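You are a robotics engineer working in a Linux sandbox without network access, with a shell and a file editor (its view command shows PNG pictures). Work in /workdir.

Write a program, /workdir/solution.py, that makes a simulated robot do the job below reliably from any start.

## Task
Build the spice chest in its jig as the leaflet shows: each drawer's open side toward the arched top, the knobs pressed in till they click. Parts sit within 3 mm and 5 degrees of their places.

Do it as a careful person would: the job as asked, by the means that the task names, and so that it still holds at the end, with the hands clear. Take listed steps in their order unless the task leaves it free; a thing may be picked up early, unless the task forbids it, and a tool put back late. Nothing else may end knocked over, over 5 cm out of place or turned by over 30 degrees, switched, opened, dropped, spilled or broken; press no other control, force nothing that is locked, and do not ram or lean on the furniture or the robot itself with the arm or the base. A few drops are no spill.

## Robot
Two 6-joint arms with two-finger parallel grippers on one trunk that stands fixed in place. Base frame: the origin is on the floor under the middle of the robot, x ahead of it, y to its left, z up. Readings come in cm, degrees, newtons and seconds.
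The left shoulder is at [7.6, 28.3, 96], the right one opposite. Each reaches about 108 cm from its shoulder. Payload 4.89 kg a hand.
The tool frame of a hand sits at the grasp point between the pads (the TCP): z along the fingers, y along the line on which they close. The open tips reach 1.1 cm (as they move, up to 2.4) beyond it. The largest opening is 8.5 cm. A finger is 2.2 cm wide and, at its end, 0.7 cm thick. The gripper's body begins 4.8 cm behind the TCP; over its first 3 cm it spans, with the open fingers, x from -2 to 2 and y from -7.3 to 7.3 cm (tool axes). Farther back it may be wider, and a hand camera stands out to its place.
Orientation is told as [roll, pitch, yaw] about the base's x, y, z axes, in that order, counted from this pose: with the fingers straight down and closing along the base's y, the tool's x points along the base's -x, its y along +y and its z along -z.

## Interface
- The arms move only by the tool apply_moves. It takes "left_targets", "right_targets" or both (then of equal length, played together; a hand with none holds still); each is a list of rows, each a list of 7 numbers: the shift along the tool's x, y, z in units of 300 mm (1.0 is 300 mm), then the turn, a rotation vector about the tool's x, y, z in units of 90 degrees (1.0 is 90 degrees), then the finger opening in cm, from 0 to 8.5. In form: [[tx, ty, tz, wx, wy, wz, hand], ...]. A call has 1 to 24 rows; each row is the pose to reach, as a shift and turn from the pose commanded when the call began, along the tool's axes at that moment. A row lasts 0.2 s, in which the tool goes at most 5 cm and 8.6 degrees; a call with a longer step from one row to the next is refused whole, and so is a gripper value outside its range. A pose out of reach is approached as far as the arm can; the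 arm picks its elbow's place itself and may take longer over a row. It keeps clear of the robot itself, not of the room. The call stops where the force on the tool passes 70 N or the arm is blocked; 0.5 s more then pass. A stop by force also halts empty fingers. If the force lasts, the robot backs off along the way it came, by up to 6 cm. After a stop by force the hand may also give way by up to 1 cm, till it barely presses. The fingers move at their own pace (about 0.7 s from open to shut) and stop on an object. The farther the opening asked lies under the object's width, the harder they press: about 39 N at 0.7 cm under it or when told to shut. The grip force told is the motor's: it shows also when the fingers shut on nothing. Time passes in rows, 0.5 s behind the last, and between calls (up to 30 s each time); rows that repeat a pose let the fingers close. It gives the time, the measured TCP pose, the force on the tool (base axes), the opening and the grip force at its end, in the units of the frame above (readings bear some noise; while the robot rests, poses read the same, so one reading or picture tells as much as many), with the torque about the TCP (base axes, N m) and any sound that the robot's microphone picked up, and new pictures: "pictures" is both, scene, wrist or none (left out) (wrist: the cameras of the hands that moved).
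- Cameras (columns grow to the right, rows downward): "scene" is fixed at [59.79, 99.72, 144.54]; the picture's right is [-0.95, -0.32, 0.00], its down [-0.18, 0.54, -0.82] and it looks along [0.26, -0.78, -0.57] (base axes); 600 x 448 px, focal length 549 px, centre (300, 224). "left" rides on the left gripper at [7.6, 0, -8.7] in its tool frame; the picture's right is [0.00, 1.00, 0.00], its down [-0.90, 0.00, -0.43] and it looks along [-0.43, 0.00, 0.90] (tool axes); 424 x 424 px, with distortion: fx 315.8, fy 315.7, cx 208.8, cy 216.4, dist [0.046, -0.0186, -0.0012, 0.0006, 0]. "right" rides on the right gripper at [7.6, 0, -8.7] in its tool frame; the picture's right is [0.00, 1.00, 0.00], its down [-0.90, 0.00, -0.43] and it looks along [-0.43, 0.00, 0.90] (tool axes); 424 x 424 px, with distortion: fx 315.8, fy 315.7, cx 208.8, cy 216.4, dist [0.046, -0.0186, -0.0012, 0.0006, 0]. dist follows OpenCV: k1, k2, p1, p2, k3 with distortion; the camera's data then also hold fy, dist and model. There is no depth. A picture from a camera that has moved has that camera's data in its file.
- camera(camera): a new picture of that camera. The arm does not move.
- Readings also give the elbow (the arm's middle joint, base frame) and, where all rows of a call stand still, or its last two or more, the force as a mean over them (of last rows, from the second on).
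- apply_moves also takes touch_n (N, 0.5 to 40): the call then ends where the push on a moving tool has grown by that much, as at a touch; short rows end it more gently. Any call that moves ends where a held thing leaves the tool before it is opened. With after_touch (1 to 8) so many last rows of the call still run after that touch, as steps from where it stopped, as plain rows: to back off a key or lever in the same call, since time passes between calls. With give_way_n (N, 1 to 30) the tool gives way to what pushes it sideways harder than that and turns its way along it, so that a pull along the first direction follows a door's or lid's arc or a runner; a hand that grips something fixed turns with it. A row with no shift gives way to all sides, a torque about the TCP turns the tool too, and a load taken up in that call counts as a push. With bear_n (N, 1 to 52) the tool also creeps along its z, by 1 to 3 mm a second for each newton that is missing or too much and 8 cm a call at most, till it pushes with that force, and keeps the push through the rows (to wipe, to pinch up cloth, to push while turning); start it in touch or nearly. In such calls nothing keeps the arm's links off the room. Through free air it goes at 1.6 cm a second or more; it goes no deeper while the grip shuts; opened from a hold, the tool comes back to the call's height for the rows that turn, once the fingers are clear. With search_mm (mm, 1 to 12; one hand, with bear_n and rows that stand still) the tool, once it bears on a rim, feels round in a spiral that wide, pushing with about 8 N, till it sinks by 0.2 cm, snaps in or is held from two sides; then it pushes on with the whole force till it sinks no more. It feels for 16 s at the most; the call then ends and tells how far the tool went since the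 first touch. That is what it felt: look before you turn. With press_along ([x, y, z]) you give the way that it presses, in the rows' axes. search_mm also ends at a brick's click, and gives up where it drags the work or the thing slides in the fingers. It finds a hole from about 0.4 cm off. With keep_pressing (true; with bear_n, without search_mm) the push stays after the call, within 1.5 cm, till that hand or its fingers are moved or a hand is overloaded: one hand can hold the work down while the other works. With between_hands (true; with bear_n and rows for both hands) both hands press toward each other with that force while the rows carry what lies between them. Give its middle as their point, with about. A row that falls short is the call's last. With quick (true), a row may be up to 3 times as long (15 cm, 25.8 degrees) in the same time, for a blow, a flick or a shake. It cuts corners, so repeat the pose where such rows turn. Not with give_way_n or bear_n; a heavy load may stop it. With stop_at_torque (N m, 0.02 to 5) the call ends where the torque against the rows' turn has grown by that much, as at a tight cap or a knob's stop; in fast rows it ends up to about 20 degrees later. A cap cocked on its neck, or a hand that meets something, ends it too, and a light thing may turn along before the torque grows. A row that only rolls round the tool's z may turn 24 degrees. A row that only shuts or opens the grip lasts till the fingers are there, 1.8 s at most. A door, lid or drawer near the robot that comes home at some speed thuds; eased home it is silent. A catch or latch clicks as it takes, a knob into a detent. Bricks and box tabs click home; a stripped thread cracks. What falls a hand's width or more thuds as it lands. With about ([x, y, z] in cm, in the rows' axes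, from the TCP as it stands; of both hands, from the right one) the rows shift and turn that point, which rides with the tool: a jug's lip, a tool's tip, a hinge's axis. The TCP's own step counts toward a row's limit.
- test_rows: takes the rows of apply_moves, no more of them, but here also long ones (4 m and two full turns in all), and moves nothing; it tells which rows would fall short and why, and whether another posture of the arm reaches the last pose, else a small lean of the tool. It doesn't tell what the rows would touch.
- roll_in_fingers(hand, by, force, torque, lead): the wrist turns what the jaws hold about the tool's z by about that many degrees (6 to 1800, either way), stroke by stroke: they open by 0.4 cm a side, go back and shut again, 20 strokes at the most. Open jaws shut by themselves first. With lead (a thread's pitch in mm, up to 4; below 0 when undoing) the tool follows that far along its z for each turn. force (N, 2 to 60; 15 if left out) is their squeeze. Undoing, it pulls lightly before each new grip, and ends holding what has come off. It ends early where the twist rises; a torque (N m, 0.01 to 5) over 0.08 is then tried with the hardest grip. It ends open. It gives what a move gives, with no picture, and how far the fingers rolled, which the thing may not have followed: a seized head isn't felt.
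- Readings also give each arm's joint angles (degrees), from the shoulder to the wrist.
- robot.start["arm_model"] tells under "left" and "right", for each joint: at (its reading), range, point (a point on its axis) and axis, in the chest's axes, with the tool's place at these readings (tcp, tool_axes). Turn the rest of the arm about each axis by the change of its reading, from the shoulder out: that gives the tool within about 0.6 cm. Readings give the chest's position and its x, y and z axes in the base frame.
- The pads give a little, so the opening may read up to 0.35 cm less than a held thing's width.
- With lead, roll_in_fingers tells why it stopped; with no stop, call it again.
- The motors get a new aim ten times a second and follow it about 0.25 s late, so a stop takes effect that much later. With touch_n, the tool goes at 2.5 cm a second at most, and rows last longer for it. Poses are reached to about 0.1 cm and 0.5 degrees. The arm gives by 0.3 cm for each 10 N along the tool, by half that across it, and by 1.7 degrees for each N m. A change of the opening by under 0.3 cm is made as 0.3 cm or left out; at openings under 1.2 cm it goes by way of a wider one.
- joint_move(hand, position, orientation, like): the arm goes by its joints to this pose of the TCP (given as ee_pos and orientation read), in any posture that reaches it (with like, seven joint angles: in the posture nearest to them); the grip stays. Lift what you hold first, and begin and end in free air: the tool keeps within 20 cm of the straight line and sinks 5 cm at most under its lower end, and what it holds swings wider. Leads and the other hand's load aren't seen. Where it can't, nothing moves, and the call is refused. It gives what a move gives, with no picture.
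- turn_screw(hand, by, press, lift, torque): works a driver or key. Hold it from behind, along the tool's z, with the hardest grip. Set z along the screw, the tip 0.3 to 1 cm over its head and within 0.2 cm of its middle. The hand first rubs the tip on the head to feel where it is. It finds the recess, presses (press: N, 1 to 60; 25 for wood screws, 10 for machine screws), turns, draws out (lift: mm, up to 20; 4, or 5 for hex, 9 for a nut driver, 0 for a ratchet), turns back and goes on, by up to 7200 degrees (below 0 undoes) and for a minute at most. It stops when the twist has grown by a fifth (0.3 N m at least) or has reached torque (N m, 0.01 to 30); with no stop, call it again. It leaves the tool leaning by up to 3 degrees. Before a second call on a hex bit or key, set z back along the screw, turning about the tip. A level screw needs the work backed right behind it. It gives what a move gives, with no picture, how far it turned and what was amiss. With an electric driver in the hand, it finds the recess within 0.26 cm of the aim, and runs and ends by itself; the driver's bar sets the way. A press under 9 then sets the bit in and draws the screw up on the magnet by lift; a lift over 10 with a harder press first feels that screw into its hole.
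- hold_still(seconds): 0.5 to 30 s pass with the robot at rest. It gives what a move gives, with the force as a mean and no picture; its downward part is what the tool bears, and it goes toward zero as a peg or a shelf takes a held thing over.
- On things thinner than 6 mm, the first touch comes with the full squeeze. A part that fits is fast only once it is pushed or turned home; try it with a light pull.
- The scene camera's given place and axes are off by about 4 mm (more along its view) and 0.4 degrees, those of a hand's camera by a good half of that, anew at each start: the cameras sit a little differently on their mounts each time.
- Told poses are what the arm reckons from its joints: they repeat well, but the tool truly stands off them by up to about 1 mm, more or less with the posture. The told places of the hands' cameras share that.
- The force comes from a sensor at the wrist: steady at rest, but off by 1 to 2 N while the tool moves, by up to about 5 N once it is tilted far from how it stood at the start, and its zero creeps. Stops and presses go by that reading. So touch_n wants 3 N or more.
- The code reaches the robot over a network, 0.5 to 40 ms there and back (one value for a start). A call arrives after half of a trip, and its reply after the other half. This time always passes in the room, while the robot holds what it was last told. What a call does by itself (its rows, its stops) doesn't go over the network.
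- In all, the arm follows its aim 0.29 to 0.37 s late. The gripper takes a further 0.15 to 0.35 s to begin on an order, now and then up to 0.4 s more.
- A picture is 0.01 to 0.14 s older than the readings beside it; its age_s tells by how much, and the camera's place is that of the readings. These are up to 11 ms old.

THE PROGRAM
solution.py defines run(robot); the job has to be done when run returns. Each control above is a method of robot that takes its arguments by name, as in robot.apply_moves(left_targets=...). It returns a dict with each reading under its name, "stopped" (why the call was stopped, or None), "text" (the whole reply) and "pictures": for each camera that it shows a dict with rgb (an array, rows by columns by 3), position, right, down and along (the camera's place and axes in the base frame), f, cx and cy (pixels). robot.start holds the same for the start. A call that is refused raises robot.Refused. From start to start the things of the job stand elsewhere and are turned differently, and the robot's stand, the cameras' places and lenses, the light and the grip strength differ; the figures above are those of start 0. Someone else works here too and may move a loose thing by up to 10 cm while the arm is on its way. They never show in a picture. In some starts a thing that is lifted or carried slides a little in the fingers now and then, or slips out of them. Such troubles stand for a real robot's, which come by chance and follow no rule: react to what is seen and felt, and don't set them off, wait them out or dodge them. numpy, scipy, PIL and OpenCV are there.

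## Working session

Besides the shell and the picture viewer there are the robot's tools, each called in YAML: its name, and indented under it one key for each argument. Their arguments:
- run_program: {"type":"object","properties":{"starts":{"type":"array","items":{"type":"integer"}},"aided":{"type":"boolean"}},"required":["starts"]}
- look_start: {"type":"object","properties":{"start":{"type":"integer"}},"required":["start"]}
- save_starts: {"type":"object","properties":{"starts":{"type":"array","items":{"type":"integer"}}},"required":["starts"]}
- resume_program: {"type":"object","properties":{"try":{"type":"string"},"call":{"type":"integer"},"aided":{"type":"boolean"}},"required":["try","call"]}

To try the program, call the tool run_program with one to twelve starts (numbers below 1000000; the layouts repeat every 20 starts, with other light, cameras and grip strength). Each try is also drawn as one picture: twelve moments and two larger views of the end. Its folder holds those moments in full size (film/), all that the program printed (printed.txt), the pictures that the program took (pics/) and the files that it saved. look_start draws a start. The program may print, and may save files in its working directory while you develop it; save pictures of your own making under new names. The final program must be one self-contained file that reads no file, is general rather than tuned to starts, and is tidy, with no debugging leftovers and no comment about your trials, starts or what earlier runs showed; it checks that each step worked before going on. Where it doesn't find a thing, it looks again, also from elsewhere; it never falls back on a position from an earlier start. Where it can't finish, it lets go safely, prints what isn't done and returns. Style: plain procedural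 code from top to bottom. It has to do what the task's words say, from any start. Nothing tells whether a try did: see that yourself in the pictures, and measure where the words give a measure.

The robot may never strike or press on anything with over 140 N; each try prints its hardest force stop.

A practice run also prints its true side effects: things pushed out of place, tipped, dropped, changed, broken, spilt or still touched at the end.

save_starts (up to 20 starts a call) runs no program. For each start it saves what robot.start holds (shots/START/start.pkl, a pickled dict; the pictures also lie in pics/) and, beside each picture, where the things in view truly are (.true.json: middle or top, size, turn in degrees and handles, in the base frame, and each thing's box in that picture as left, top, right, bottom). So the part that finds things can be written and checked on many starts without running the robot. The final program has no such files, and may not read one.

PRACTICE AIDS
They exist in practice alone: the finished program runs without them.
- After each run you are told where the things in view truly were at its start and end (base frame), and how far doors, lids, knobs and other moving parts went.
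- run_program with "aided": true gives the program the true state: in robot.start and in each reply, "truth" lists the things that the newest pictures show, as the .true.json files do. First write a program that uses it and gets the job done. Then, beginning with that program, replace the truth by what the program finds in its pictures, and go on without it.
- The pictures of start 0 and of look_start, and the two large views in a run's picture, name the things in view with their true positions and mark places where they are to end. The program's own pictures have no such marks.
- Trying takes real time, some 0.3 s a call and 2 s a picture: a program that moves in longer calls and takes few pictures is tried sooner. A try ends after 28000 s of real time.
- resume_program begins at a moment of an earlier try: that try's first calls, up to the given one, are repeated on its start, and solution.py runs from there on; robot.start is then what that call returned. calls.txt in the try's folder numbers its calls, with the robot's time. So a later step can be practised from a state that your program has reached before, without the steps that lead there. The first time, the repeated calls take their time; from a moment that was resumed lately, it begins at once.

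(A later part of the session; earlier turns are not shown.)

```bash
cd /workdir/dev; cat p6_survey.py p6b_loose.py
```

```text
# ---------------------------------------------------------------- finding the jig, the rack and the leaflet

BENCH = 74.0
MAP_STEP, MAP_X, MAP_Y = 0.25, (54.0, 122.0), (-72.0, 76.0)


def map_points(height):
    xs, ys = np.arange(*MAP_X, MAP_STEP), np.arange(*MAP_Y, MAP_STEP)
    return np.stack([*np.meshgrid(xs, ys, indexing="ij"), np.zeros((len(xs), len(ys))) + height], -1)


def visible(view, points, screens=()):
    pixels = project(view, points)
    camera = camera_pose(view)
    inside = np.all((pixels > 2) & (pixels < np.array(view["rgb"].shape[1::-1]) - 3), -1)
    inside &= (points - camera[:3, 3]) @ camera[:3, 2] > 2.0
    inside[inside] = ~hidden(camera[:3, 3], points[inside], [*view["blockers"], *screens], 0.15)
    return inside, pixels


def tints(view):
    """The picture's colours as multiples of the bench top's colour, which is the commonest one on the bench."""
    if "tints" not in view:
        rgb = cv2.GaussianBlur(view["rgb"], (0, 0), 0.7) + 4.0
        coarse = cv2.blur(rgb, (4, 4))[::4, ::4].reshape(-1, 3)
        rows, columns = np.mgrid[0:rgb.shape[0]:4, 0:rgb.shape[1]:4]
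        spots = on_level(view, np.c_[columns.ravel(), rows.ravel()], BENCH)
        coarse = coarse[(spots[:, 0] > 60) & (spots[:, 0] < 104) & (coarse[:, 1] > 75) & (coarse[:, 0] < 1.25 * coarse[:, 1])]
        hues = np.log(coarse[:, ::2] / coarse[:, 1:2])
        for hue in hues[::40]:
            alike = np.linalg.norm(hues - hue, axis=1) < 0.03
            if alike.sum() > S["bench"][view["name"]][0]:
                S["bench"][view["name"]] = alike.sum(), np.median(coarse[alike], 0)
        view["tints"] = rgb / S["bench"][view["name"]][1]
    return view["tints"]


def shows(view, kind):
    """Where the picture has the colour of this kind of thing."""
    red, green, blue = np.moveaxis(tints(view), 2, 0)
    if kind == "drawer":
        return ((red > 1.14 * blue) | (green * S["bench"][view["name"]][1][1] > 232)) & (red < 1.23 * green) & (green < 1.3 * blue)
    if kind == "knob":
        return (green < 0.64) & (red > 1.23 * green) & (red < 1.56 * green)
    if kind == "block":
        return (green > 0.6) & (green > 1.18 * blue) & (red < 1.45 * green)
    return (red > 1.55 * green) & (red > 0.6)


def level_map(views, kind, height, screens=()):
    """1 where all pictures that see a spot of a level plane show the kind's colour there, else -1; 0 where unseen."""
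    points = map_points(height)
    level = np.full(points.shape[:2], 2.0, np.float32)
    for view in views:
        seen, pixels = visible(view, points, screens)
        level[seen] = np.minimum(level[seen], 2 * sample(shows(view, kind).astype(np.float32), pixels[seen]) - 1)
    return level * (level < 2)


def best_match(level, pattern, reach, yaws):
    """The place and turn at which a pattern (a function of x and y) agrees best with a level map."""
    steps = np.arange(-reach, reach + 0.01, MAP_STEP)
    grid = np.stack(np.meshgrid(steps, steps, indexing="ij"), -1)
    best = (-1.0, None)
    for yaw in yaws:
        local = grid @ turn(Z, yaw)[:2, :2]
        kernel = pattern(local[..., 0], local[..., 1]).astype(np.float32)
        _, score, _, (j, i) = cv2.minMaxLoc(cv2.filter2D(level, -1, kernel / np.abs(kernel).sum(), borderType=cv2.BORDER_CONSTANT))
        if score > best[0]:
            best = score, shift(MAP_X[0] + i * MAP_STEP, MAP_Y[0] + j * MAP_STEP) @ turn(Z, yaw)
    return best


def back_pattern(x, y):
    inside = ((np.abs(x) < 7.9) & (np.abs(y) < 12.95)) | (((x - 7.9) / 4.2) ** 2 + (y / 8.0) ** 2 < 1)
    return np.where(inside, 1.0, -2.0 * ((np.abs(x - 1) < 11.5) & (np.abs(y) < 15.0)))


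def rack_pattern(x, y):
    pattern = np.zeros_like(x)
    for slot, kind in enumerate(RACK_ORDER):
        off, beyond = np.abs(x - (slot - 3) * RACK_PITCH), np.abs(y) - BOARDS[kind][0]
        pattern += np.where((off < 0.5) & (beyond < 0), 1.0, -0.4 * ((off < RACK_PITCH / 2) & (beyond < 3)))
    return pattern


def match_rack(views, jig):
    level = level_map(views, "side", BENCH + RACK_FLOOR + 7.4)
    level[np.linalg.norm(map_points(0)[..., :2] - jig[:2, 3], axis=2) < 14] = 0
    score, rack = best_match(level, rack_pattern, 20.0, range(-180, 180, 2))
    return score, lifted(rack, BENCH)


def find_jig_and_rack():
    """Looks over the bench from above till both show."""
    views = []
    for y, yaw in ((8, -15), (38, 0), (-12, -30), (55, 10), (22, 30)):
        view = look_at("left", (85.0, y, 78.0), 46.0, (yaw,), (25, 35, 45))
        views += [view] if view else []
        if len(views) < 2:
            continue
        jig_score, jig = best_match(level_map(views, "back", BENCH + BACK_TOP), back_pattern, 19.0, range(-180, 180, 4))
        rack_score, rack = match_rack(views, jig)
        dbg("survey", jig_score, jig[:2, 3], heading(jig), rack_score, rack[:2, 3], heading(rack))  #DBG
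        if jig_score > 0.6 and rack_score > 0.35:
            return views, lifted(jig, BENCH + BACK_TOP), rack
    raise Trouble("the jig and the rack were not found")


def find_leaflet(views, jig):
    """The leaflet leans back behind the jig; it stands where its outline best parts white from darker."""
    lean = shift(z=1.3) @ turn(Y, -60.0)
    edges = rim(carry(lean, oblong(0, 29.6, -20.8, 20.8, 0)), lean[:3, 2], BRIGHT, BRIGHT, 1.0)
    inward = np.cross(edges[::2, 6:9], edges[::2, 3:6])
    ring = np.stack([edges[::2, :3] + 0.9 * inward, edges[::2, :3] - 0.9 * inward])
    poses = np.array([lifted(jig, -BACK_TOP) @ shift(x, y) @ turn(Z, yaw) for x in np.arange(12, 29, 1.2)
                      for y in np.arange(-20, 20.1, 1.5) for yaw in range(-15, 16, 3)])
    points = np.einsum("nij,spj->nspi", poses[:, :3, :3], ring) + poses[:, None, None, :3, 3]
    scores = np.zeros(len(poses))
    for view in views:
        tint = tints(view)
        white = np.clip((tint.min(2) - 1.0) * 8, 0, 1) * (tint[..., 0] < 1.3 * tint[..., 2])
        seen, pixels = visible(view, points)
        shade = sample(white.astype(np.float32), pixels)
        scores += (seen.all(1) * (1.3 * shade[:, 0] - shade[:, 1] - 0.3)).sum(1)
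    sheet = {"kind": "leaflet", "pose": poses[np.argmax(scores)], "edges": edges, "boxes": [], "spread": spread(1.5, 1.5, 0.3, 0.1, 0.5, 3.0)}
    fit(views, [sheet], (8, 6, 4, 3, 2), loose=1.0)
    dbg("leaflet", (inverse(jig) @ sheet["pose"])[:3, 3], heading(sheet["pose"]), scores.max(), sheet["score"])  #DBG
    if sheet["score"] < 0.5:
        return False
    S["fixtures"]["leaflet"] = box((-1.6, -21.5, -9.0), (30.2, 21.5, 0.3), sheet["pose"] @ lean)
    S["fixtures"]["stand"] = box((-0.5, -21.5, 0), (24.0, 21.5, 1.5), sheet["pose"])
    return True


def calibrate(hand, back, views):
    """Learns how a hand's camera truly sits, from the back board seen with the wrist turned several ways."""
    middle = back["pose"][:3, 3]
    toward = bearing(hand, middle)
    for turned, distance in ((-85, 28), (-30, 24), (25, 30), (85, 28)):
        view = look_at(hand, middle, distance, (toward + turned,), (25, 35, 45, 55), (0, 20 * np.sign(-turned), 35 * np.sign(-turned)))
        views += [view] if view else []
    fit(views, [back], (12, 10, 8, 6, 5, 4, 3, 2, 2, 1.5), mounts=tuple(sorted({view["name"] for view in views})))
    dbg("calibrate", hand, len(views), back["pose"][:3, 3], rotvec(back["pose"]), back["score"], S["mount"][hand][:3, 3], rotvec(S["mount"][hand]))  #DBG
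    return back["score"] > 0.8


def stand_boards(views, rack):
    """Fits the boards to the rack's pictures, each with its slots toward the side that fits better."""
    boards = [board(kind, rack @ shift((slot - 3) * RACK_PITCH, 0, RACK_FLOOR + BOARDS[kind][2]) @ turn(Z, 90))
              for slot, kind in enumerate(RACK_ORDER)]
    base = {"pose": rack, "boxes": [RACK]}
    for yaws, far, grain in (((-3, -1.5, 0, 1.5, 3), 1.2, 0.18), ((-0.7, 0, 0.7), 0.27, 0.09)):
        for part in boards:
            poses = [part["pose"] @ turn(Z, yaw + flip) for yaw in yaws for flip in (0, 180)]
            search(views, part, [base] + [other for other in boards if other is not part], poses, (0.75 * far * rack[:3, 0], far * rack[:3, 1]), grain)
    fit(views, boards, (3, 2, 1.5), [base])
    dbg("boards", np.array([b["score"] for b in boards]))  #DBG
    return boards


def survey():
    S["fixtures"].update(bench=box((59.5, -130, 0), (200, 130, BENCH)), unseen=box((59.5, -130, 0), (200, 130, BENCH + 11)),
                         leaflet=box((0, -130, -60), (32, 130, 0), shift(96, 0, BENCH) @ turn(Y, -60)))
    views, jig, rack = find_jig_and_rack()
    back = back_board(jig)
    back["spread"] = spread(1.0, 1.0, 0.001, 0.02, 0.02, 3.0)
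    fit(views, [back], (8, 6, 4, 3), loose=3.0)
    S["fixtures"]["unseen"] = box((59.5, -130, 0), (200, 130, BENCH + 9))
    fronts = []
    for y in (0, 12, -12):
        front = look_at("left", carry(back["pose"], (24, y, 8)), 52.0, (0, -20), (48,))
        fronts += [front] if front else []
        if find_leaflet(views + fronts, back["pose"]):
            break
    for view in views:
        view["nudge"] = np.eye(4)
    for hand in ("left", "right"):
        if not calibrate(hand, back, views) and not calibrate(hand, back, views):
            raise Trouble("the cameras do not agree on the back board")
    travel("right", rest_pose("right"))
    back["spread"] = spread(0.01, 0.01, 0.01, 0.01, 0.01, 0.03)
    S["back"] = back
    S["fixtures"].update({name: box(low, high, back["pose"]) for name, (low, high) in JIG.items()})
    views = views[:2]
    for turns, distance in (((-90, 0), 30.0), ((-75, 20), 34.0), ((-100, -30), 38.0)):
        axis = heading(rack) if abs(heading(rack)) < 90 else wrap(heading(rack) + 180)
        close = [look_at("left", carry(rack, (0, 0, 8)), distance, (axis + turned,), (25, 35), (0, -np.sign(turned) * 15)) for turned in turns]
        close = [view for view in close if view]
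        views += close
        rack = match_rack(views, jig)[1]
        boards = stand_boards(close, rack)
        if min(part["score"] for part in boards) > 0.6:
            break
    else:
        raise Trouble("the boards in the rack were not made out")
    S["things"] += boards
    rack[:2, 3] = boards[3]["pose"][:2, 3]
    S["fixtures"]["rack"] = rack @ RACK[0], RACK[1]


# ---------------------------------------------------------------- finding loose parts

KIT = {"block": 1, "drawer": 6, "knob": 6}


def make(kind, pose, *against):
    return board(kind, pose, *against) if kind in BOARDS else {"drawer": drawer, "knob": knob, "block": block}[kind](pose, *against)


def rests(kind):
    """The ways in which a part lies on level ground, in groups of one height, the usual one first."""
    if kind == "knob":
        return [(1.2, [shift(z=1.0) @ turn(Y, 90), shift(z=1.07) @ turn(Y, 74), shift(z=2.5), shift(z=0.7) @ turn(Y, 180)])]
    if kind == "block":
        return [(BLOCK[2], [shift(z=BLOCK[2])])]
    if kind == "drawer":
        x, y, z = DRAWER[0], DRAWER[1], DRAWER[2] / 2
        groups = ((z, [np.eye(4), turn(X, 180)]), (y, [turn(X, 90), turn(X, -90)]), (x, [turn(Y, 90), turn(Y, -90)]))
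        return [(2 * half, [shift(z=half) @ way @ shift(z=z) for way in ways]) for half, ways in groups]
    _, half, height = BOARDS[kind]
    return [(2 * half, [shift(z=half) @ turn(X, way) @ shift(z=height / 2) for way in (90, -90)])]


def loose(kind=None):
    return [thing for thing in S["things"] if "place" not in thing and kind in (None, thing["kind"])]


def ground(points, things):
    """The height of whatever lies under these points: the bench, a level fixture or one of the things."""
    heights = np.full(points.shape[:-1], BENCH)
    for pose, half in [*(b for name, b in S["fixtures"].items() if name != "unseen"), *map(hull_of, things)]:
        if pose[2, 2] > 0.999:
            over = np.all(np.abs(carry(inverse(pose), points)[..., :2]) < half[:2], -1)
            heights[over] = np.maximum(heights[over], pose[2, 3] + half[2])
    return heights


def around(thing):
    """All else that may screen the thing from a camera."""
    fixtures = {"pose": np.eye(4), "boxes": [b for name, b in S["fixtures"].items() if name in ("leaflet", "rack")]}
    return [fixtures, S["back"]] + [other if other["kind"] in BOARDS else dict(other, boxes=[other["hull"]])
                                    for other in S["things"] if other is not thing]


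def spun(thing, degrees):
    """The thing's pose turned about the upright through its middle, or through a knob's head."""
    pivot = shift(*(thing["pose"] if thing["kind"] == "knob" else hull_of(thing)[0])[:3, 3])
    return pivot @ turn(Z, degrees) @ inverse(pivot) @ thing["pose"]


def refit(views, thing, far=0.6, turns=(-8, -4, 0, 4, 8), least=40):
    """Fits a loose thing to the pictures near where it is thought to lie. Returns whether it is there."""
    others, before = around(thing), thing["pose"]
    search(views, thing, others, [spun(thing, degrees) for degrees in turns], (far * X, far * Y), 0.15)
    height, tilt = (0.05, 0.3) if len(views) < 2 else (0.15, 1.0)
    tilt = 8.0 if thing["kind"] == "knob" else tilt
    thing["spread"] = spread(0.5, 0.5, height, tilt, tilt, 6.0, inverse(thing["pose"]))
    fit(views, [thing], (3, 2, 1.5), others, loose=0.1 * len(views))
    if thing["score"] > (0.62 if thing["kind"] == "knob" else 0.55) and thing["seen"] > least:
        return True
    thing["pose"] = before
    return False


def opens(views, thing, normal, inner, outer, limit):
    """Votes on whether a face has an opening, in which its inner points look darker than its outer ones."""
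    votes, points = 0, carry(thing["pose"], [inner, outer])
    for view in views:
        seen, pixels = visible(view, points, boxes_of(around(thing)))
        if seen.all(0).sum() > 3 and unit(camera_pose(view)[:3, 3] - points[0].mean(0)) @ thing["pose"][:3, :3] @ normal > 0.27:
            inside, outside = sample(view["rgb"], pixels[:, seen.all(0)])[..., 2] + 1.0
            votes += 1 if np.median(inside / outside) < limit else -1
    return votes


def orient(views, thing):
    """Turns a drawer's pose so that its hole and its open side are where they show, and notes the axis still in doubt."""
    _, y, height = DRAWER
    votes = sum(end * opens(views, thing, end * Z, circle(0, 0, z, 0.1), circle(0, 0, z, 0.9), 0.75) for end, z in ((1, 0), (-1, -height)))
    if votes < 0:
        thing["pose"] = thing["pose"] @ shift(z=-height) @ turn(Y, 180)
    if votes == 0 and thing.get("doubt", 2) == 2:
        thing["doubt"] = 2
        return
    strips = {side: [[(x, side * y, z) for x in np.linspace(-2.4, 2.4, 9)] for z in (-1.7, -0.7)] for side in (1, -1)}
    votes = sum(side * opens(views, thing, side * Y, *strips[side], 0.83) for side in strips)
    thing["pose"] = thing["pose"] @ turn(Z, 180 * (votes < 0))
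    thing["doubt"] = None if votes or thing.get("doubt", 2) is None else 1


def overlap(thing, other):
    """Whether the two would stand in one another."""
    a, b = ((body["pose"] if body["kind"] == "knob" else hull_of(body)[0])[:3, 3] for body in (thing, other))
    return any(np.all(np.abs(carry(inverse(middle), point)) < half + 0.3) for point, (middle, half) in ((a, hull_of(other)), (b, hull_of(thing))))


def find_loose(views, kind):
    """Adds the things of this kind that show in the pictures and are not known yet."""
    radius, far, grain, yaws = {"knob": (0.8, 0.8, 0.2, range(0, 360, 15)), "drawer": (2.2, 2.4, 0.4, range(0, 180, 10))}.get(
        kind, (3.2, 4.0, 0.5, range(0, 180, 4)))
    points = map_points(0.0)
    floor = ground(points, [thing for thing in S["things"] if "place" in thing or thing["kind"] == "block"])
    screens = [S["fixtures"]["leaflet"]] + [hull_of(thing) for thing in S["things"] if thing["kind"] != kind]
    steps = np.arange(-4.5, 4.6, MAP_STEP)
    away = np.hypot(*np.meshgrid(steps, steps))
    disc, ring = (part / part.sum() for part in (away < radius + 0.1, (away > 3.0) & (away < 4.5)))
    for height, ways in rests(kind):
        level = ((level_map(views, kind, floor + height, screens) > 0) & (points[..., 0] > 60)).astype(np.float32)
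        level = cv2.GaussianBlur(cv2.filter2D(level, -1, disc - ring * (kind == "knob")), (0, 0), 0.8 * radius)
        for _ in range(16):
            for known in S["things"]:
                middle, half = hull_of(known)
                if known["kind"] == kind or kind == "drawer":
                    over = np.abs(carry(inverse(middle), points + middle[2, 3] * Z)) - half
                    level[np.all(over < 0.6 * radius, -1)] = -1
            i, j = np.unravel_index(np.argmax(level), level.shape)
            if level[i, j] < 0.45 or not missing(kind):
                break
            level[np.linalg.norm(points - points[i, j], axis=2) < 1.4 * radius] = -1
            spot = shift(*points[i, j, :2], floor[i, j])
            seeing = [view for view in views if visible(view, lifted(spot, height)[None, :3, 3])[0][0]]
            thing = make(kind, spot)
            others = around(thing)
            poses = [spot @ turn(Z, yaw) @ way for way in ways[:None if kind == "knob" else 1] for yaw in yaws[:1 if kind == "knob" and abs(way[2, 2]) > 0.9 else None]]
            search(seeing, thing, others, poses, (far * X, far * Y), grain)
            if kind != "knob":
                search(seeing, thing, others, [spun(thing, yaw) for yaw in (-4, -2, 0, 2, 4)], (0.3 * X, 0.3 * Y), 0.15)
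            if kind == "drawer":
                orient(seeing, thing)
            found = refit(seeing, thing, 0.15, (0,))
            dbg("find", kind, found, thing["score"], thing["seen"], len(seeing), thing["pose"][:3, 3], heading(thing["pose"]), thing["pose"][2, 2])  #DBG
            if found and not any(overlap(thing, known) for known in S["things"]):
                S["things"].append(thing)


def update(views):
    """Brings what is known of the loose things up to date with these pictures."""
    for thing in loose():
        if thing["kind"] in KIT:
            seeing = [view for view in views if visible(view, hull_of(thing)[0][None, :3, 3], boxes_of(around(thing)))[0][0]]
            if seeing and not refit(seeing, thing) and thing["seen"] > 60:
                dbg("gone", thing["kind"], thing["pose"][:3, 3], thing["score"], thing["seen"])  #DBG
                forget(thing)
    for kind in KIT:
        if missing(kind):
            find_loose(views, kind)
    for thing in loose("drawer"):
        orient(views, thing)


def missing(kind):
    return KIT[kind] - sum(thing["kind"] == kind for thing in S["things"])


def forget(thing):
    S["things"] = [other for other in S["things"] if other is not thing]


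def look_over(kinds):
    """Looks over the bench from one place after another, till all things of these kinds are found."""
    views = []
    for hand, x, y, yaw in (("right", -10, -8, 30), ("right", 10, -20, 30), ("right", 12, -42, -10), ("right", -8, -42, -10),
                            ("left", -12, 8, -30), ("right", 20, -30, 0), ("left", -4, -25, -50), ("right", 0, -30, 60),
                            ("right", 4, -40, -50), ("left", 8, 5, -20), ("left", 0, 35, 0), ("right", 0, 0, 45)):
        view = look_at(hand, carry(S["back"]["pose"], (x, y, 0)), 42.0, (yaw,), (30, 40, 50) if len(views) < 4 else (15, 28, 40, 50))
        views += [view] if view else []
        if len(views) >= 4:
            update(views[-4:])
            if not any(missing(kind) for kind in kinds):
                break


def inspect(part):
    """Finds the part afresh in close pictures that settle how it lies, and returns it as found."""
    middle, kind = hull_of(part)[0][:3, 3], part["kind"]
    views, found = [], None
    for _ in range(5):
        axis = part["pose"][:3, 2 if kind == "knob" or found and part["doubt"] == 2 else 1]
        if kind == "knob":
            wish = (lambda sight: 2 * abs(sight[2] - 0.65) + abs(sight @ axis)) if views else (lambda sight: 2 * (1 - sight[2]))
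        else:
            wish = lambda sight: 3 * max(0.0, 0.6 - abs(sight @ axis)) + 2 * abs(sight[2] - 0.75)
        view = look_closely(middle, wish, views, [hull_of(thing) for thing in S["things"] if thing is not part])
        if view is None:
            break
        views.append(view)
        forget(part)
        known = list(S["things"])
        update(views)
        found = [thing for thing in loose(kind) if not any(thing is old for old in known)]
        if found:
            part = min(found, key=lambda thing: np.linalg.norm(hull_of(thing)[0][:3, 3] - middle))
            if np.linalg.norm(hull_of(part)[0][:3, 3] - middle) > 4.0:
                middle, views = hull_of(part)[0][:3, 3], []
            elif len(views) > 1 if kind == "knob" else part["doubt"] is None:
                return part
        elif len(views) > 1:
            break
    raise Trouble(f"the {kind} was not made out where it lay")
```

```bash
cd /workdir/dev; cat p7_holds.py p8_steps.py p9_run.py
```

```text
# ---------------------------------------------------------------- choosing holds

DROP = 3.1


def holds(kind):
    """Ways to hold a drawer or a knob: how awkward it is, the tool's pose in the part's axes, the part's width."""
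    ways = []
    for tilt, flip in itertools.product(np.arange(-180, 180, 7.5), (0, 180)):
        stance = turn(Y, tilt) @ turn(Z, flip) @ DOWN
        if kind == "drawer":
            middle = shift(z=-1.5 if abs(tilt) < 90 else 1.5 - DRAWER[2])
            ways += [(bother, middle @ turn(Z, yaw) @ stance @ shift(z=0.9 - tip_reach(width)), width)
                     for bother, yaw, width in ((0.0, 90, 2 * DRAWER[0]), (0.8, 0, 2 * DRAWER[1]))]
        elif tilt >= 0:
            ways += [(bother, stance @ shift(x, 0, z - tip_reach(2.0)), 2.0) for bother, x, z in ((0.0, 0, 0.85), (0.3, 0.48, 0.62), (0.3, -0.48, 0.62))]
    return ways


def same_poses(kind, pose):
    """A knob looks the same however it is turned about its peg: the turns at which fingers can close on it level."""
    if kind != "knob":
        return [pose]
    if abs(pose[2, 2]) > 0.85:
        return [pose @ turn(Z, spin) for spin in range(0, 360, 15)]
    return [pose @ turn(Z, np.degrees(np.arctan2(pose[2, 1], pose[2, 0])))]


def strain(hand, tool):
    """How awkward a tool pose is for the arm."""
    joints = joints_of(hand, tool, 15.0) if tool[2, 2] < -0.45 and abs(tool[2, 1]) < 0.3 else None
    if joints is None:
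        return np.inf
    return (np.degrees(np.arccos(min(1, -tool[2, 2]))) / 40) ** 2 + 3 * np.exp((10 - joints[2]) / 12) + (joints[4] / 55) ** 4 + (joints[5] / 150) ** 4


def open_width(width):
    return min(8.4, width + 1.4)


def usable(part, pose, rise=0.0, among=None):
    """The holds that an arm can take on the part in this pose, and that much higher, as {(hand, number): (cost, pose)}."""
    ways, poses, found = holds(part["kind"]), same_poses(part["kind"], pose), {}
    rooms = {hand: obstacles(hand, [part]) for hand in OTHER}
    for hand, number in itertools.product(OTHER, range(len(ways))) if among is None else among:
        bother, grasp, width = ways[number]
        costs = [strain(hand, pose @ grasp) for pose in poses]
        for best in np.argsort(costs)[:8]:
            tool = poses[best] @ grasp
            if costs[best] < np.inf and joints_of(hand, lifted(tool, rise), 12.0) is not None and all(
                    clearance(hand, lifted(tool, z), w, rooms[hand], ignore_other=True) > 0.05
                    for z, w in ((0, open_width(width)), (0, width), (3, open_width(width)))):
                found[hand, number] = costs[best] + bother / 2, poses[best]
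                break
    return found


def seat_holds(part, place, among=None):
    """The holds with which the part can be set into its place and let go there."""
    low, rise = (DROP, CHEST_HEIGHT - DROP + 1.0) if part["kind"] == "drawer" else (0.3, 2.0)
    return {key: (cost, lifted(pose, -low)) for key, (cost, pose) in usable(part, lifted(seat_of(part, place), low), rise, among).items()}


def best_of(first, second):
    """The cost and the key of the cheapest hold that is in both collections."""
    return min([(first[key][0] + second[key][0], key) for key in first if key in second], default=(np.inf, None))


def pairing(parts, places):
    """Shares the places out so that few parts need a second hold. Returns (cost, part, place), the easiest first."""
    picks = [usable(part, part["pose"]) for part in parts]
    seats = [seat_holds(parts[0], place, set().union(*picks)) for place in places]
    costs = np.array([[min(best_of(pick, seat)[0], 20.0) if pick else 50.0 for seat in seats] for pick in picks])
    dbg("pairing", costs.round(0).tolist())  #DBG
    return sorted([(costs[i, j], parts[i], places[j]) for i, j in zip(*linear_sum_assignment(costs))], key=lambda entry: entry[0])


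def free_spots(part):
    """Places on the bench with room all round, the nearest to the jig's front corner first."""
    spots = carry(S["back"]["pose"], [(x, y, -BACK_TOP) for x in np.arange(-18, 16, 3.0) for y in np.arange(-51, 40, 3.0)])
    backs, halves, _ = obstacles("left", [part, "bench"])
    spots = spots[box_gaps(spots + 0.5 * Z, backs, halves) > np.linalg.norm(part["hull"][1][:2]) + 3.5]
    chosen = []
    for spot in spots[np.argsort(np.linalg.norm(spots - carry(S["back"]["pose"], (-8, -20, 0)), axis=1))]:
        if all(np.linalg.norm(spot - other) > 7 for other in chosen):
            chosen.append(spot)
    return chosen[:16]


def resting_place(part, picks, seats):
    """Where to put the part down with one of the picks, so that one of the seat's holds can take it from there."""
    ways = holds(part["kind"])
    picks, seats = ({key: among[key] for key in sorted(among, key=lambda key: among[key][0])[:24]} for among in (picks, seats))
    for rest in [way for _, group in rests(part["kind"]) for way in group if way[2, 2] > -0.5 and (part["kind"] != "knob" or way[2, 2] < 0.5)]:
        options = []
        for order, spot in enumerate(free_spots(part)):
            for yaw in range(0, 360, 15):
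                pose = same_poses(part["kind"], shift(*spot) @ turn(Z, yaw) @ rest)[0]
                costs = [min([among[hand, n][0] + strain(hand, pose @ ways[n][1]) for hand, n in among], default=0.0) for among in (picks, seats)]
                options.append((sum(costs) + 0.05 * order, pose))
        for cost, pose in sorted(options, key=lambda option: option[0])[:60]:
            if cost < np.inf:
                key = best_of(picks, usable(part, lifted(pose, 0.05), 4.0, picks))[1]
                if key and (not seats or usable(part, pose, 4.0, seats)):
                    return key, pose
    if seats:
        return resting_place(part, picks, {})
    raise Trouble(f"the {part['kind']} cannot be taken as it lies")
# ---------------------------------------------------------------- taking parts and setting them in

# The leaflet's boards in its order: kind, and x, y and heading in the back board's axes.
FRAME = {"left side": ("side", 0, SIDE_Y + 0.015, 180), "right side": ("side", 0, -SIDE_Y - 0.015, 0),
         "top end board": ("end", END_X, 0, 90), "bottom end board": ("end", -END_X, 0, -90),
         "shelf": ("shelf", 0, 0, 90), "left divider": ("divider", 0, DIVIDER_Y, 0), "right divider": ("divider", 0, -DIVIDER_Y, 0)}
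CELLS = [(x, y) for x in (2.85, -2.85) for y in (7.7, 0.0, -7.7)]
KNOB_RISE = 1.6


def footprint(part, pose):
    half = np.abs(pose[:2, :3]) @ part["hull"][1]
    return pose[:2, 3] - half, pose[:2, 3] + half


def seat_of(part, place):
    """Where the part belongs, given how the boards that guide it truly stand; place is in the back board's axes."""
    if part["kind"] == "knob":
        holes = [other["pose"][:3, 3] for other in S["placed"].values() if other["kind"] == "drawer"]
        hole = min(holes, key=lambda hole: np.linalg.norm(hole - (S["back"]["pose"] @ place)[:3, 3]))
        return shift(*hole) @ shift(z=KNOB_RISE) @ turn(Z, heading(place))
    low, high = footprint(part, place)
    rows, wants = list(np.diag([0.3, 0.3, 3.0])), [0.0] * 3
    for other in S["placed"].values():
        other_low, other_high = footprint(other, other["place"])
        a, b = np.maximum(low - 0.25, other_low), np.minimum(high + 0.25, other_high)
        if other is not part and other["kind"] in BOARDS and np.all(a < b):
            for point in (0.8 * a + 0.2 * b, 0.2 * a + 0.8 * b):
                moved = carry(inverse(S["back"]["pose"]) @ other["pose"] @ inverse(other["place"]), (*point, CHEST_HEIGHT))
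                x, y = point - place[:2, 3]
                weight = 1 / np.maximum(b - a, 0.5)
                rows += [weight[0] * np.array([1, 0, -y]), weight[1] * np.array([0, 1, x])]
                wants += list(weight * (moved[:2] - point))
    x, y, yaw = np.linalg.lstsq(np.array(rows), wants, rcond=None)[0]
    return S["back"]["pose"] @ shift(x, y) @ place @ turn(Z, np.degrees(yaw))


def with_part(room, part, pose):
    middle, half = part["hull"]
    return np.vstack([room[0], [inverse(pose @ middle)]]), np.vstack([room[1], half]), room[2]


def board_grasp(part, seat):
    """The least awkward hold on a board's top edge that suits both the rack and its seat."""
    room = obstacles("left", [part, "unseen"])
    at_rack, at_seat = with_part(room, part, part["pose"]), with_part(room, part, seat)
    offsets = {"divider": (2.85, -2.85), "side": (0, 2.9, -2.9)}.get(part["kind"], (0, 1.8, -1.8, 6, -6, 8, -8))
    options = [(abs(tilt) / 12 + abs(offset) / 3 + 1.2 * (1.5 - depth) + abs(lean), tilt, offset, depth, flip, lean)
               for tilt in range(-48, 49, 4) for offset in offsets
               for depth in (1.5, 1.0, 0.3, -0.4) for flip in (0, 180) for lean in (0, 2, 4, 5, 6, 7, 8, 9, 10)]
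    away = np.sign(part["pose"][:3, 1] @ (part["pose"][:3, 3] - S["shoulder"]["left"]))
    slot = shift(z=4.5)
    for _, tilt, offset, depth, flip, lean in sorted(options):
        grasp = shift(offset, 0, -depth) @ turn(Y, tilt) @ turn(Z, flip) @ DOWN
        tool = part["pose"] @ inverse(slot) @ turn(X, away * lean) @ slot @ grasp
        if joints_of("left", tool, 13.0) is not None and joints_of("left", lifted(seat @ grasp, 10.0), 15.0) is not None and all(
                clearance("left", pose, width, space, ignore_other=True) > 0.15 - 0.02 * lean
                for pose, width, space in ((tool, 2.4 + 0.04 * lean, at_rack), (seat @ grasp, 2.2, at_seat), (lifted(seat @ grasp, 10.0), 1.0, room))):
            dbg("grasp", part["kind"], "tilt", tilt, "offset", offset, "depth", depth, "flip", flip, "lean", lean)  #DBG
            return grasp, inverse(part["pose"]) @ tool, 2.4 + 0.04 * lean
    raise Trouble("no hold on the board suits both its ends of the way")


def check_held(hand):
    part = S["held"][hand]
    if abs(opening(hand) - part["width"]) > 0.45:
        raise Trouble(f"the {part['kind']} is not in the fingers")


def take(hand, part, grasp, width, approach=None, wide=None):
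    """Looks at the part once more from just above, closes on it and lifts it."""
    approach, kind = grasp if approach is None else approach, part["kind"]
    set_grip(hand, wide or open_width(width))
    travel(hand, drawn_back(hand, part["pose"] @ approach, 3.5 if kind == "knob" else 6.5))
    before = part["pose"]  #DBG
    there = refit([look(hand)], part, 0.45, (-2, 0, 2), 15)
    dbg("before pick", kind, hand, part["score"], part["seen"], (part["pose"] - before)[:3, 3], rotvec(part["pose"] @ inverse(before)))  #DBG
    if not there:
        raise Trouble(f"the {kind} is not where it was")
    if kind == "knob":
        part["pose"] = min(same_poses(kind, part["pose"]), key=lambda pose: apart(pose @ grasp, S["command"][hand])[1])
    tool = part["pose"] @ approach
    near = lifted(tool, 2.0 if kind == "knob" else 4.2)
    if settle(hand, line(S["command"][hand], near, 1.0) + line(near, tool, 0.45), touch_n=7.0):
        dbg("met", S["reading"]["stopped"], force(hand), (tool_pose(hand) - tool)[:3, 3])  #DBG
        raise Trouble("the fingers met something on their way down")
    set_grip(hand, 0.0)
    dbg("gripped", opening(hand), force(hand), torque(hand), (tool_pose(hand) - tool)[:3, 3])  #DBG
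    part.update(grasp=grasp, width=width - 0.1)
    S["held"][hand] = part
    check_held(hand)
    out = tool @ shift(*((2.0 if kind in BOARDS else 3.0) * (grasp[2, :3] if kind in BOARDS else tool[2, :3])))
    stopped = settle(hand, line(tool, out, 0.5) + line(out, drawn_back(hand, out, 4.0 if kind == "knob" else 8.5), 1.5), touch_n=15.0)
    dbg("lifted", stopped, opening(hand), force(hand))  #DBG
    check_held(hand)


def let_go(hand):
    part = S["held"][hand]
    set_grip(hand, open_width(part["width"]))
    S["held"][hand] = None
    settle(hand, line(S["command"][hand], drawn_back(hand, S["command"][hand], 5.5), 1.2))


def put_down(hand, pose):
    """Sets the held part down on the bench till it touches."""
    tool = pose @ S["held"][hand]["grasp"]
    travel(hand, lifted(tool, 4.0))
    check_held(hand)
    stopped = play(hand, line(lifted(tool, 4.0), lifted(tool, 0.5), 0.45) + [lifted(tool, z) for z in (0.3, 0.15, 0.05, 0, 0, 0)], touch_n=4.0)
    dbg("put down", stopped is not None, (tool_pose(hand) - tool)[:3, 3], force(hand))  #DBG
    let_go(hand)


def renew(views):
    """Takes the pictures again; each keeps what has been learnt of its camera's true place."""
    views[:] = [dict(look(view["name"]), nudge=view["nudge"]) for view in views]
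    return views


def measure_held(hand, views, widely=False):
    """Fits the held part and the chest to the same pictures, and learns how the part sits in the fingers."""
    part, tool = S["held"][hand], tool_pose(hand)
    closing = part["grasp"][:3, 1]
    square = np.round(closing) if part["kind"] != "knob" else unit(closing * (1, 1, 0))
    part["grasp"] = turn(np.degrees(np.cross(closing, square))) @ part["grasp"]
    part["pose"] = tool @ inverse(part["grasp"])
    before = part["pose"]  #DBG
    chest = [S["back"], *S["placed"].values()]
    far, swing, grain = {"knob": (0.6, 5.0, 0.1), "drawer": (1.5, 2.5, 0.15)}.get(part["kind"], (1.8, 1.2, 0.15))
    sags, swings = ((0, 1, 2, 3), range(-6, 7)) if widely else ((0,), (-1, 0, 1))
    pivot = tool @ shift(z=1.0)
    poses = [lifted(pivot @ turn(Y, k * swing) @ inverse(pivot) @ part["pose"], -sag * far / 1.8) for k in swings for sag in sags]
    level = unit(np.cross(tool[:3, 1], Z))
    search(views, part, chest, poses, (level * (far if widely else 0.3), Z * (far / 3.6 if widely else 0.3)), grain)
    part["spread"] = spread(0.3, 0.15, 0.3, 0.15, 3 * swing, 0.2, part["grasp"])
    fit(views, [part, *chest], (4, 3, 2, 1.5), loose=0.8)
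    part["grasp"] = inverse(part["pose"]) @ tool
    step = inverse(before) @ part["pose"]  #DBG
    dbg("held", part["score"], part["seen"], step[:3, 3], rotvec(step), [round(b["score"], 1) for b in chest])  #DBG
    if part["score"] < 0.4:
        raise Trouble(f"the {part['kind']} in the fingers was not made out")


def watch(hand, part, seat, entry):
    """Brings the other hand's camera to where it sees the held part meet its place."""
    watcher, kind = OTHER[hand], part["kind"]
    booked = [lifted(seat, z) @ part["grasp"] for z in (DROP if kind == "drawer" else 0, entry + 1)]
    target = carry(lifted(seat, entry + 0.4) @ part["hull"][0], (0, 0, -part["hull"][1][2]))
    side = -1 if watcher == "left" else 1
    best = {"knob": 50, "drawer": 40}.get(kind, 65 if abs(seat[0, 0]) > 0.7 else 15)
    yaws = side * np.array(sorted(range(-20, 101, 10), key=lambda yaw: abs(yaw - best)))
    screens = hand_boxes(booked[1], part["width"])
    for some in (yaws[:5], yaws):
        view = look_at(watcher, target, 21.0 if kind == "knob" else 28.0, some, (58, 50, 42) if kind == "knob" else (50, 42, 58), booked=booked, screens=screens)
        if view:
            return [view]
    return []


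def set_in(hand, place, entry, lowest=0.0):
    """Lowers the held part into its place, whose guides begin that far above the seat, down to the lowest height."""
    part = S["held"][hand]
    seat = seat_of(part, place)
    part.update(make(part["kind"], part["pose"], {"drawer": BRIGHT, "knob": DARK}.get(part["kind"], EITHER)))
    travel(hand, drawn_back(hand, lifted(seat, entry) @ part["grasp"], 3.0 if part["kind"] == "knob" else 4.2))
    check_held(hand)
    views = watch(hand, part, seat, entry) + [look(hand)]
    measure_held(hand, views, widely=True)
    for attempt, (dx, dy) in enumerate([(0, 0), (0, 0), (0.06, 0), (-0.06, 0), (0, 0.06), (0, -0.06)]):
        hover = lifted(seat_of(part, place), entry + 0.7) @ part["grasp"]
        settle(hand, line(S["command"][hand], lifted(hover, 0.6), 1.0) + [lifted(hover, 0.3), hover], touch_n=6.0)
        check_held(hand)
        free, free_torque = force(hand), torque(hand)
        measure_held(hand, renew(views))
        seat = seat_of(part, place)
        miss = inverse(lifted(seat, entry + 0.7)) @ part["pose"]  #DBG
        dbg("aim off", miss[:3, 3], rotvec(miss), "seat", (inverse(S["back"]["pose"]) @ seat)[:3, 3])  #DBG
        tool = seat @ shift(dx, dy) @ part["grasp"]
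        way = [lifted(tool, entry + z) for z in (0.5, 0.3, 0.15, 0, -0.1, -0.2, -0.3, -0.4, -0.5, -0.5, -0.5, -0.5)]
        stopped = play(hand, way, touch_n=12.0)
        push, twisting = force(hand) - free, (torque(hand) - free_torque) @ tool[:3, 1]
        miss = inverse(lifted(seat, entry - 0.5)) @ part["pose"]  #DBG
        dbg("probe", attempt, stopped, push, twisting, miss[:3, 3], rotvec(miss))  #DBG
        check_held(hand)
        if not stopped and push[2] < 2.2 and abs(twisting) < 0.2:
            if entry > 2.0:
                stopped = settle(hand, line(way[-1], lifted(tool, entry - 1.3), 0.3), touch_n=6.0)
                measure_held(hand, renew(views))
                miss = inverse(lifted(seat, entry - 1.3)) @ part["pose"]  #DBG
                dbg("inside", stopped is not None, miss[:3, 3], rotvec(miss), force(hand) - free)  #DBG
                tool = seat_of(part, place) @ part["grasp"]
                play(hand, [lifted(tool, entry - 1.3)] * 2)
            way = line(S["command"][hand], lifted(tool, lowest + 0.2), 0.35) + [lifted(tool, lowest + z) for z in (0.1, 0, 0, 0, 0)]
            stopped = play(hand, way, touch_n=7.0)
            dbg("down", stopped is not None, (inverse(seat) @ part["pose"])[:3, 3], force(hand) - free, torque(hand) - free_torque)  #DBG
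            return views
        settle(hand, line(S["command"][hand], lifted(tool, entry + 1.2), 0.5))
    raise Trouble(f"the {part['kind']} does not go in")


def press(point, newtons):
    """Presses straight down on a point with shut fingers. Returns what was heard."""
    options = []
    for hand, tilt, turned, flip in itertools.product(OTHER, range(0, 46, 5), (0, -20, 20), (0, 180)):
        stance = shift(*point) @ turn(Z, bearing(hand, point) + turned) @ turn(Y, -tilt) @ turn(Z, flip) @ DOWN
        tool = stance @ shift(1.1 * np.sign(np.round(stance[2, 0], 3)), 0, -tip_reach(0.0))
        distance, angle = apart(tool, S["command"][hand])
        options.append((strain(hand, tool) + tilt / 8 + distance / 30 + angle / 200, hand, tool))
    for cost, hand, tool in sorted(options, key=lambda option: option[0]):
        if cost < np.inf and clearance(hand, lifted(tool, 1.5), 0.0, obstacles(hand), ignore_other=True) > 0.5:
            set_grip(hand, 0.0)
            travel(hand, lifted(tool, 1.5))
            S["heard"] = ""
            way = [lifted(tool, z) for z in (1.1, 0.7, 0.4, *np.linspace(0.2, -0.8 - newtons / 18, 21))]
            stopped = play(hand, way, touch_n=newtons)
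            dbg("press", hand, rotvec(tool @ inverse(DOWN)), stopped is not None, (tool_pose(hand) - tool)[:3, 3], force(hand), S["heard"])  #DBG
            settle(hand, line(S["command"][hand], drawn_back(hand, tool, 3.0), 1.0))
            return S["heard"]
    raise Trouble("no hand can press there")


def measure_seated(name, views):
    """Measures how a part stands in its place. Returns its highest point and how far that is over where it belongs."""
    part = S["placed"][name]
    chest = [S["back"]] + [other for other in S["placed"].values() if other is not part]
    seat = seat_of(part, part["place"])
    if part["kind"] != "knob":
        heights = np.r_[0, np.arange(0.15, max(part["pose"][2, 3] - seat[2, 3], 0) + 0.7, 0.15)]
        tilts = (0,) if part["kind"] == "drawer" or heights[-1] < 1 else (0, -1, 1, -2, 2)
        search(views, part, chest, [lifted(seat, z) @ turn(Y, tilt) for z in heights for tilt in tilts], (0.15 * X,), 0.15)
    part["spread"] = spread(0.1, 0.1, 0.2, 1.0, 0.5, 0.5)
    fit(views, [part, *chest], (4, 3, 2, 1.5), loose=0.8)
    part["spread"] = SEATED
    miss = inverse(S["back"]["pose"] @ part["place"]) @ part["pose"]  #DBG
    dbg("PLACED", name, part["score"], part["seen"], miss[:3, 3], rotvec(miss))  #DBG
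    if part["score"] < 0.5 or part["seen"] < 25:
        raise Trouble(f"the {part['kind']} was not made out in its place")
    reach = {"knob": 0.0, "drawer": 1.8}.get(part["kind"], part["hull"][1][0] - 3.0)
    tops = carry(part["pose"], [(end * reach, 0, 0) for end in (1, -1)])
    top = tops[np.argmax(tops[:, 2])]
    return top + 0.7 * Z * (part["kind"] == "knob"), top[2] - seat[2, 3]


def chest_views(point):
    """A picture from each hand of this point of the chest."""
    views = [look_at(hand, point, 26.0, INWARD[hand] * np.array([45, 60, 30, 15]), (45, 35, 55), booked=[S["command"][OTHER[hand]]]) for hand in OTHER]
    return [view for view in views if view]


def release(hand, name, place, views):
    """Lets go of the part in its place."""
    part = S["held"][hand]
    let_go(hand)
    part["place"] = place
    S["placed"][name] = part
    S["views"] = renew(views)


def make_sure(name):
    """Sees to it that a part is right down in its place, and a knob clicked in."""
    part = S["placed"][name]
    for newtons in (30.0, 35.0, 42.0, 50.0, 0.0):
        views, S["views"] = S.get("views") or chest_views(part["pose"][:3, 3]), None
        top, proud = measure_seated(name, views)
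        if part["kind"] != "knob" and proud < 0.15:
            return
        if newtons and any(word in press(top, newtons) for word in ("snap", "click")) and part["kind"] == "knob":
            part["pose"] = lifted(part["pose"], -proud)
            return
    raise Trouble(f"the {part['kind']} does not go home")


# ---------------------------------------------------------------- the leaflet's steps

def holder():
    return next((hand for hand in OTHER if S["held"][hand] is not None), None)


def place_board(name):
    kind, x, y, yaw = FRAME[name]
    places = [shift(x, y, CHEST_HEIGHT) @ turn(Z, yaw + flip) for flip in ((0,) if kind in ("side", "end") else (0, 180))]
    if not holder():
        part, place = min(itertools.product(loose(kind), places), key=lambda pair: abs(wrap(heading(S["back"]["pose"] @ pair[1]) - heading(pair[0]["pose"]))))
        grasp, approach, wide = board_grasp(part, seat_of(part, place))
        part["bound for"] = name, place
        take("left", part, grasp, 2 * BOARDS[kind][1], approach, wide)
    return put_in(0.7 if kind == "side" else CHEST_HEIGHT, 0.0)


def put_in(entry, lowest):
    hand = holder()
    name, place = S["held"][hand]["bound for"]
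    release(hand, name, place, set_in(hand, place, entry, lowest))
    return name


def fetch(kind, places):
    """Takes up a loose part in a hold that suits one of the places, putting it down on the way if it has to."""
    if not loose(kind):
        look_over([kind])
    if not loose(kind):
        raise Trouble(f"no {kind} is to be seen")
    _, part, place = pairing(loose(kind), places)[0]
    ways = holds(kind)
    for _ in range(4):
        part = inspect(part)
        place = next((place for _, other, place in pairing(loose(kind), places) if other is part), place)
        picks, seats = usable(part, part["pose"]), seat_holds(part, place)
        key, rest = best_of(picks, seats)[1], None
        if key is None:
            key, rest = resting_place(part, picks, seats)
        hand, (_, grasp, width) = key[0], ways[key[1]]
        part["pose"] = picks[key][1]
        dbg("plan", kind, hand, part["pose"][:3, 3], "tilt", np.degrees(np.arccos(-(part["pose"] @ grasp)[2, 2])), np.degrees(np.arccos(-grasp[2, 2])), "camera up", grasp[2, 0], width, "via", None if rest is None else rest[:3, 3], place[:2, 3])  #DBG
        if rest is None:
            spin = heading(seats[key][1]) - heading(place) if kind == "knob" else 0.0
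            part["bound for"] = (kind, *place[:2, 3]), place @ turn(Z, spin)
            return take(hand, part, grasp, width)
        part["bound for"] = None
        take(hand, part, grasp, width)
        put_down(hand, rest)
    raise Trouble(f"the {kind} does not come to lie so that it can be set in")


def place_drawer():
    if not holder():
        fetch("drawer", [shift(x, y, CHEST_HEIGHT) @ turn(Z, -90) for x, y in CELLS if ("drawer", x, y) not in S["placed"]])
    return put_in(CHEST_HEIGHT, DROP)


def place_knob():
    if not holder():
        fetch("knob", [shift(x, y, CHEST_HEIGHT + KNOB_RISE) for x, y in CELLS if ("knob", x, y) not in S["placed"]])
    return put_in(0.9, 0.2)


def recover():
    """After a mishap: gets the hands clear, and gives up a part that is no longer in the fingers."""
    for hand in OTHER:
        part = S["held"][hand]
        if part is not None and abs(opening(hand) - part["width"]) > 0.45:
            dbg("LOST", part["kind"], opening(hand), tool_pose(hand)[:3, 3], part["pose"][:3, 3])  #DBG
            look(hand), look(OTHER[hand])  #DBG
            S["held"][hand] = None
            forget(part)
            if part["kind"] in BOARDS: raise RuntimeError("board lost")  #DBG
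        if S["command"][hand][2, 3] < BENCH + 20:
            settle(hand, line(S["command"][hand], drawn_back(hand, S["command"][hand], 6.0), 1.0), touch_n=15.0)


def attempt(step, *details):
    """Carries out a step, going at it afresh after each mishap."""
    for left in range(5, -1, -1):
        try:
            return step(*details)
        except Trouble as trouble:
            dbg("TROUBLE", trouble, S["reading"]["stopped"])  #DBG
            if not left:
                raise
            recover()


def run(robot):
    begin(robot)
    survey()
    travel("left", rest_pose("left"))
    look_over(["block", "drawer"])
    del S["fixtures"]["unseen"]
    checkpoint("survey")  #DBG
    for name in FRAME:
        attempt(make_sure, attempt(place_board, name))
        checkpoint(name.replace(" ", "_"))  #DBG
    for step in [place_drawer] * 6 + [place_knob] * 6:
        attempt(make_sure, attempt(step))
        checkpoint(str(len(S["placed"])))  #DBG
    for hand in OTHER:
        travel(hand, rest_pose(hand))
    dbg("DONE")  #DBG
```

```bash
cd /workdir/dev; cat dbg.py safe.py rep.py mk.sh sum.sh lg.sh; ls /workdir /workdir/dev; ls /workdir/runs 2>/dev/null | tail -12
```

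```text
import pickle, time
np.set_printoptions(precision=2,suppress=True,linewidth=200)
_n=[0]
_log=open('log.txt','w')
def dbg(*a):
    def f(x):
        if isinstance(x,(float,np.floating)): return f'{x:.2f}'
        if isinstance(x,(list,tuple)): return '('+' '.join(map(f,x))+')'
        return str(x)
    print(f"{S['reading']['time']:.0f}s p{_n[0]}",*map(f,a),flush=True,file=_log)
def keep(view,picture):
    _n[0]+=1
    p=dict(picture); p['hand']=view['name']; p['tools']={k:tool_pose(k) for k in OTHER}; p['open']={k:opening(k) for k in OTHER}
    p['mount']=dict(S['mount']); p['things']=[(t['kind'],t['pose']) for t in S['things']]; p['back']=S['back']['pose'] if 'back' in S else None
    pickle.dump(p,open(f'v{_n[0]:03d}.pkl','wb')); view['n']=_n[0]
def checkpoint(name):
    pickle.dump({k:v for k,v in S.items() if k not in('robot','reading')},open(f'state_{name}.pkl','wb'))
    dbg('CHECKPOINT',name)
def restore(robot,f):
    S.update(pickle.load(open(f,'rb'))); S['robot']=robot; S['reading']=robot.start
def attempt0(step,*a):
    for k in range(4):
        try: return step(*a)
        except Trouble as t:
            dbg('TROUBLE',t,S['reading']['stopped'])
            if any(p is not None for p in S['held'].values()): raise
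    raise Trouble('gave up')
_run=run
def run(robot):
    try: _run(robot)
    except BaseException as e:
        import traceback
        dbg('CRASH',repr(e)); traceback.print_exc(file=open('tb.txt','w'))
exec(open('/workdir/dev/sim.py').read())
def dbg(*a):
    def f(x):
        if isinstance(x,(float,np.floating)): return f'{x:.2f}'
        if isinstance(x,(list,tuple)): return '('+' '.join(map(f,x))+')'
        return str(x)
    if not QUIET[0]: print(*map(f,a))
QUIET=[False]
def state(r,s,name):
    S.clear(); S.update(pickle.load(open(f'/workdir/runs/{r}_start{s}/state_{name}.pkl','rb')))
def vw(r,s,n): return load(f'/workdir/runs/{r}_start{s}/v{n:03d}.pkl')
def crop(v,bodies,pt,half=45,sc=4):
    im=draw(v,bodies,sc); c=project(v,np.array([pt]))[0]; x,y=np.clip(c,half,424-half).astype(int)
    return im[(y-half)*sc:(y+half)*sc,(x-half)*sc:(x+half)*sc]
cd /workdir/dev; cat p[0-9]*_*.py dbg.py $1 > ../solution.py; python3 -m pyflakes ../solution.py 2>/dev/null || python3 -m py_compile ../solution.py
for d in /workdir/runs/$1_start*; do n=$(basename $d); echo "== $n: $(grep -c CHECKPOINT $d/log.txt) steps $(tail -1 $d/log.txt | cut -c1-60) $(grep -c 'probe [1-9]' $d/log.txt) reprobes $(grep -c ' press ' $d/log.txt) presses"; sh /workdir/dev/lg.sh $n | grep "TROUBLE\|LOST\|probe [3-9]\|EVENT" | grep -v "EVENT snap" | cut -c1-150 | head -${2:-8}; done
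# lg.sh run [from-pattern] [to-pattern]: log without the noise
grep -v "find .* False" /workdir/runs/$1/log.txt | sed 's/  */ /g; s/\[ /[/g; s/ \]/]/g' | awk -v a="${2:-.}" -v b="${3:-zzzz}" '$0~a{f=1} f{print} f&&$0~b{exit}' | cut -c1-${W:-190}
/workdir:
__pycache__
dev
pics
runs
shots
solution.py
start0

/workdir/dev:
base0.py
data.py
dbg.py
ex1.py
ex10.py
ex11.py
ex2.py
ex3.py
ex4.py
ex5.py
ex6.py
ex7.py
ex8.py
ex9.py
jy.pkl
lg.sh
m1.py
m2.py
mk.sh
mont.py
none.py
off.py
old
ov2.py
over.py
p1_core.py
p2_vision.py
p3_fit.py
p4_parts.py
p5_plan.py
p6_survey.py
p6b_loose.py
p7_holds.py
p8_steps.py
p9_run.py
rep.py
safe.py
show.py
sim.py
sum.sh
022_start40
022_start43
022_start44
022_start47
023_start40
023_start41
023_start42
023_start45
023_start46
023_start48
023_start49
023_start50
```

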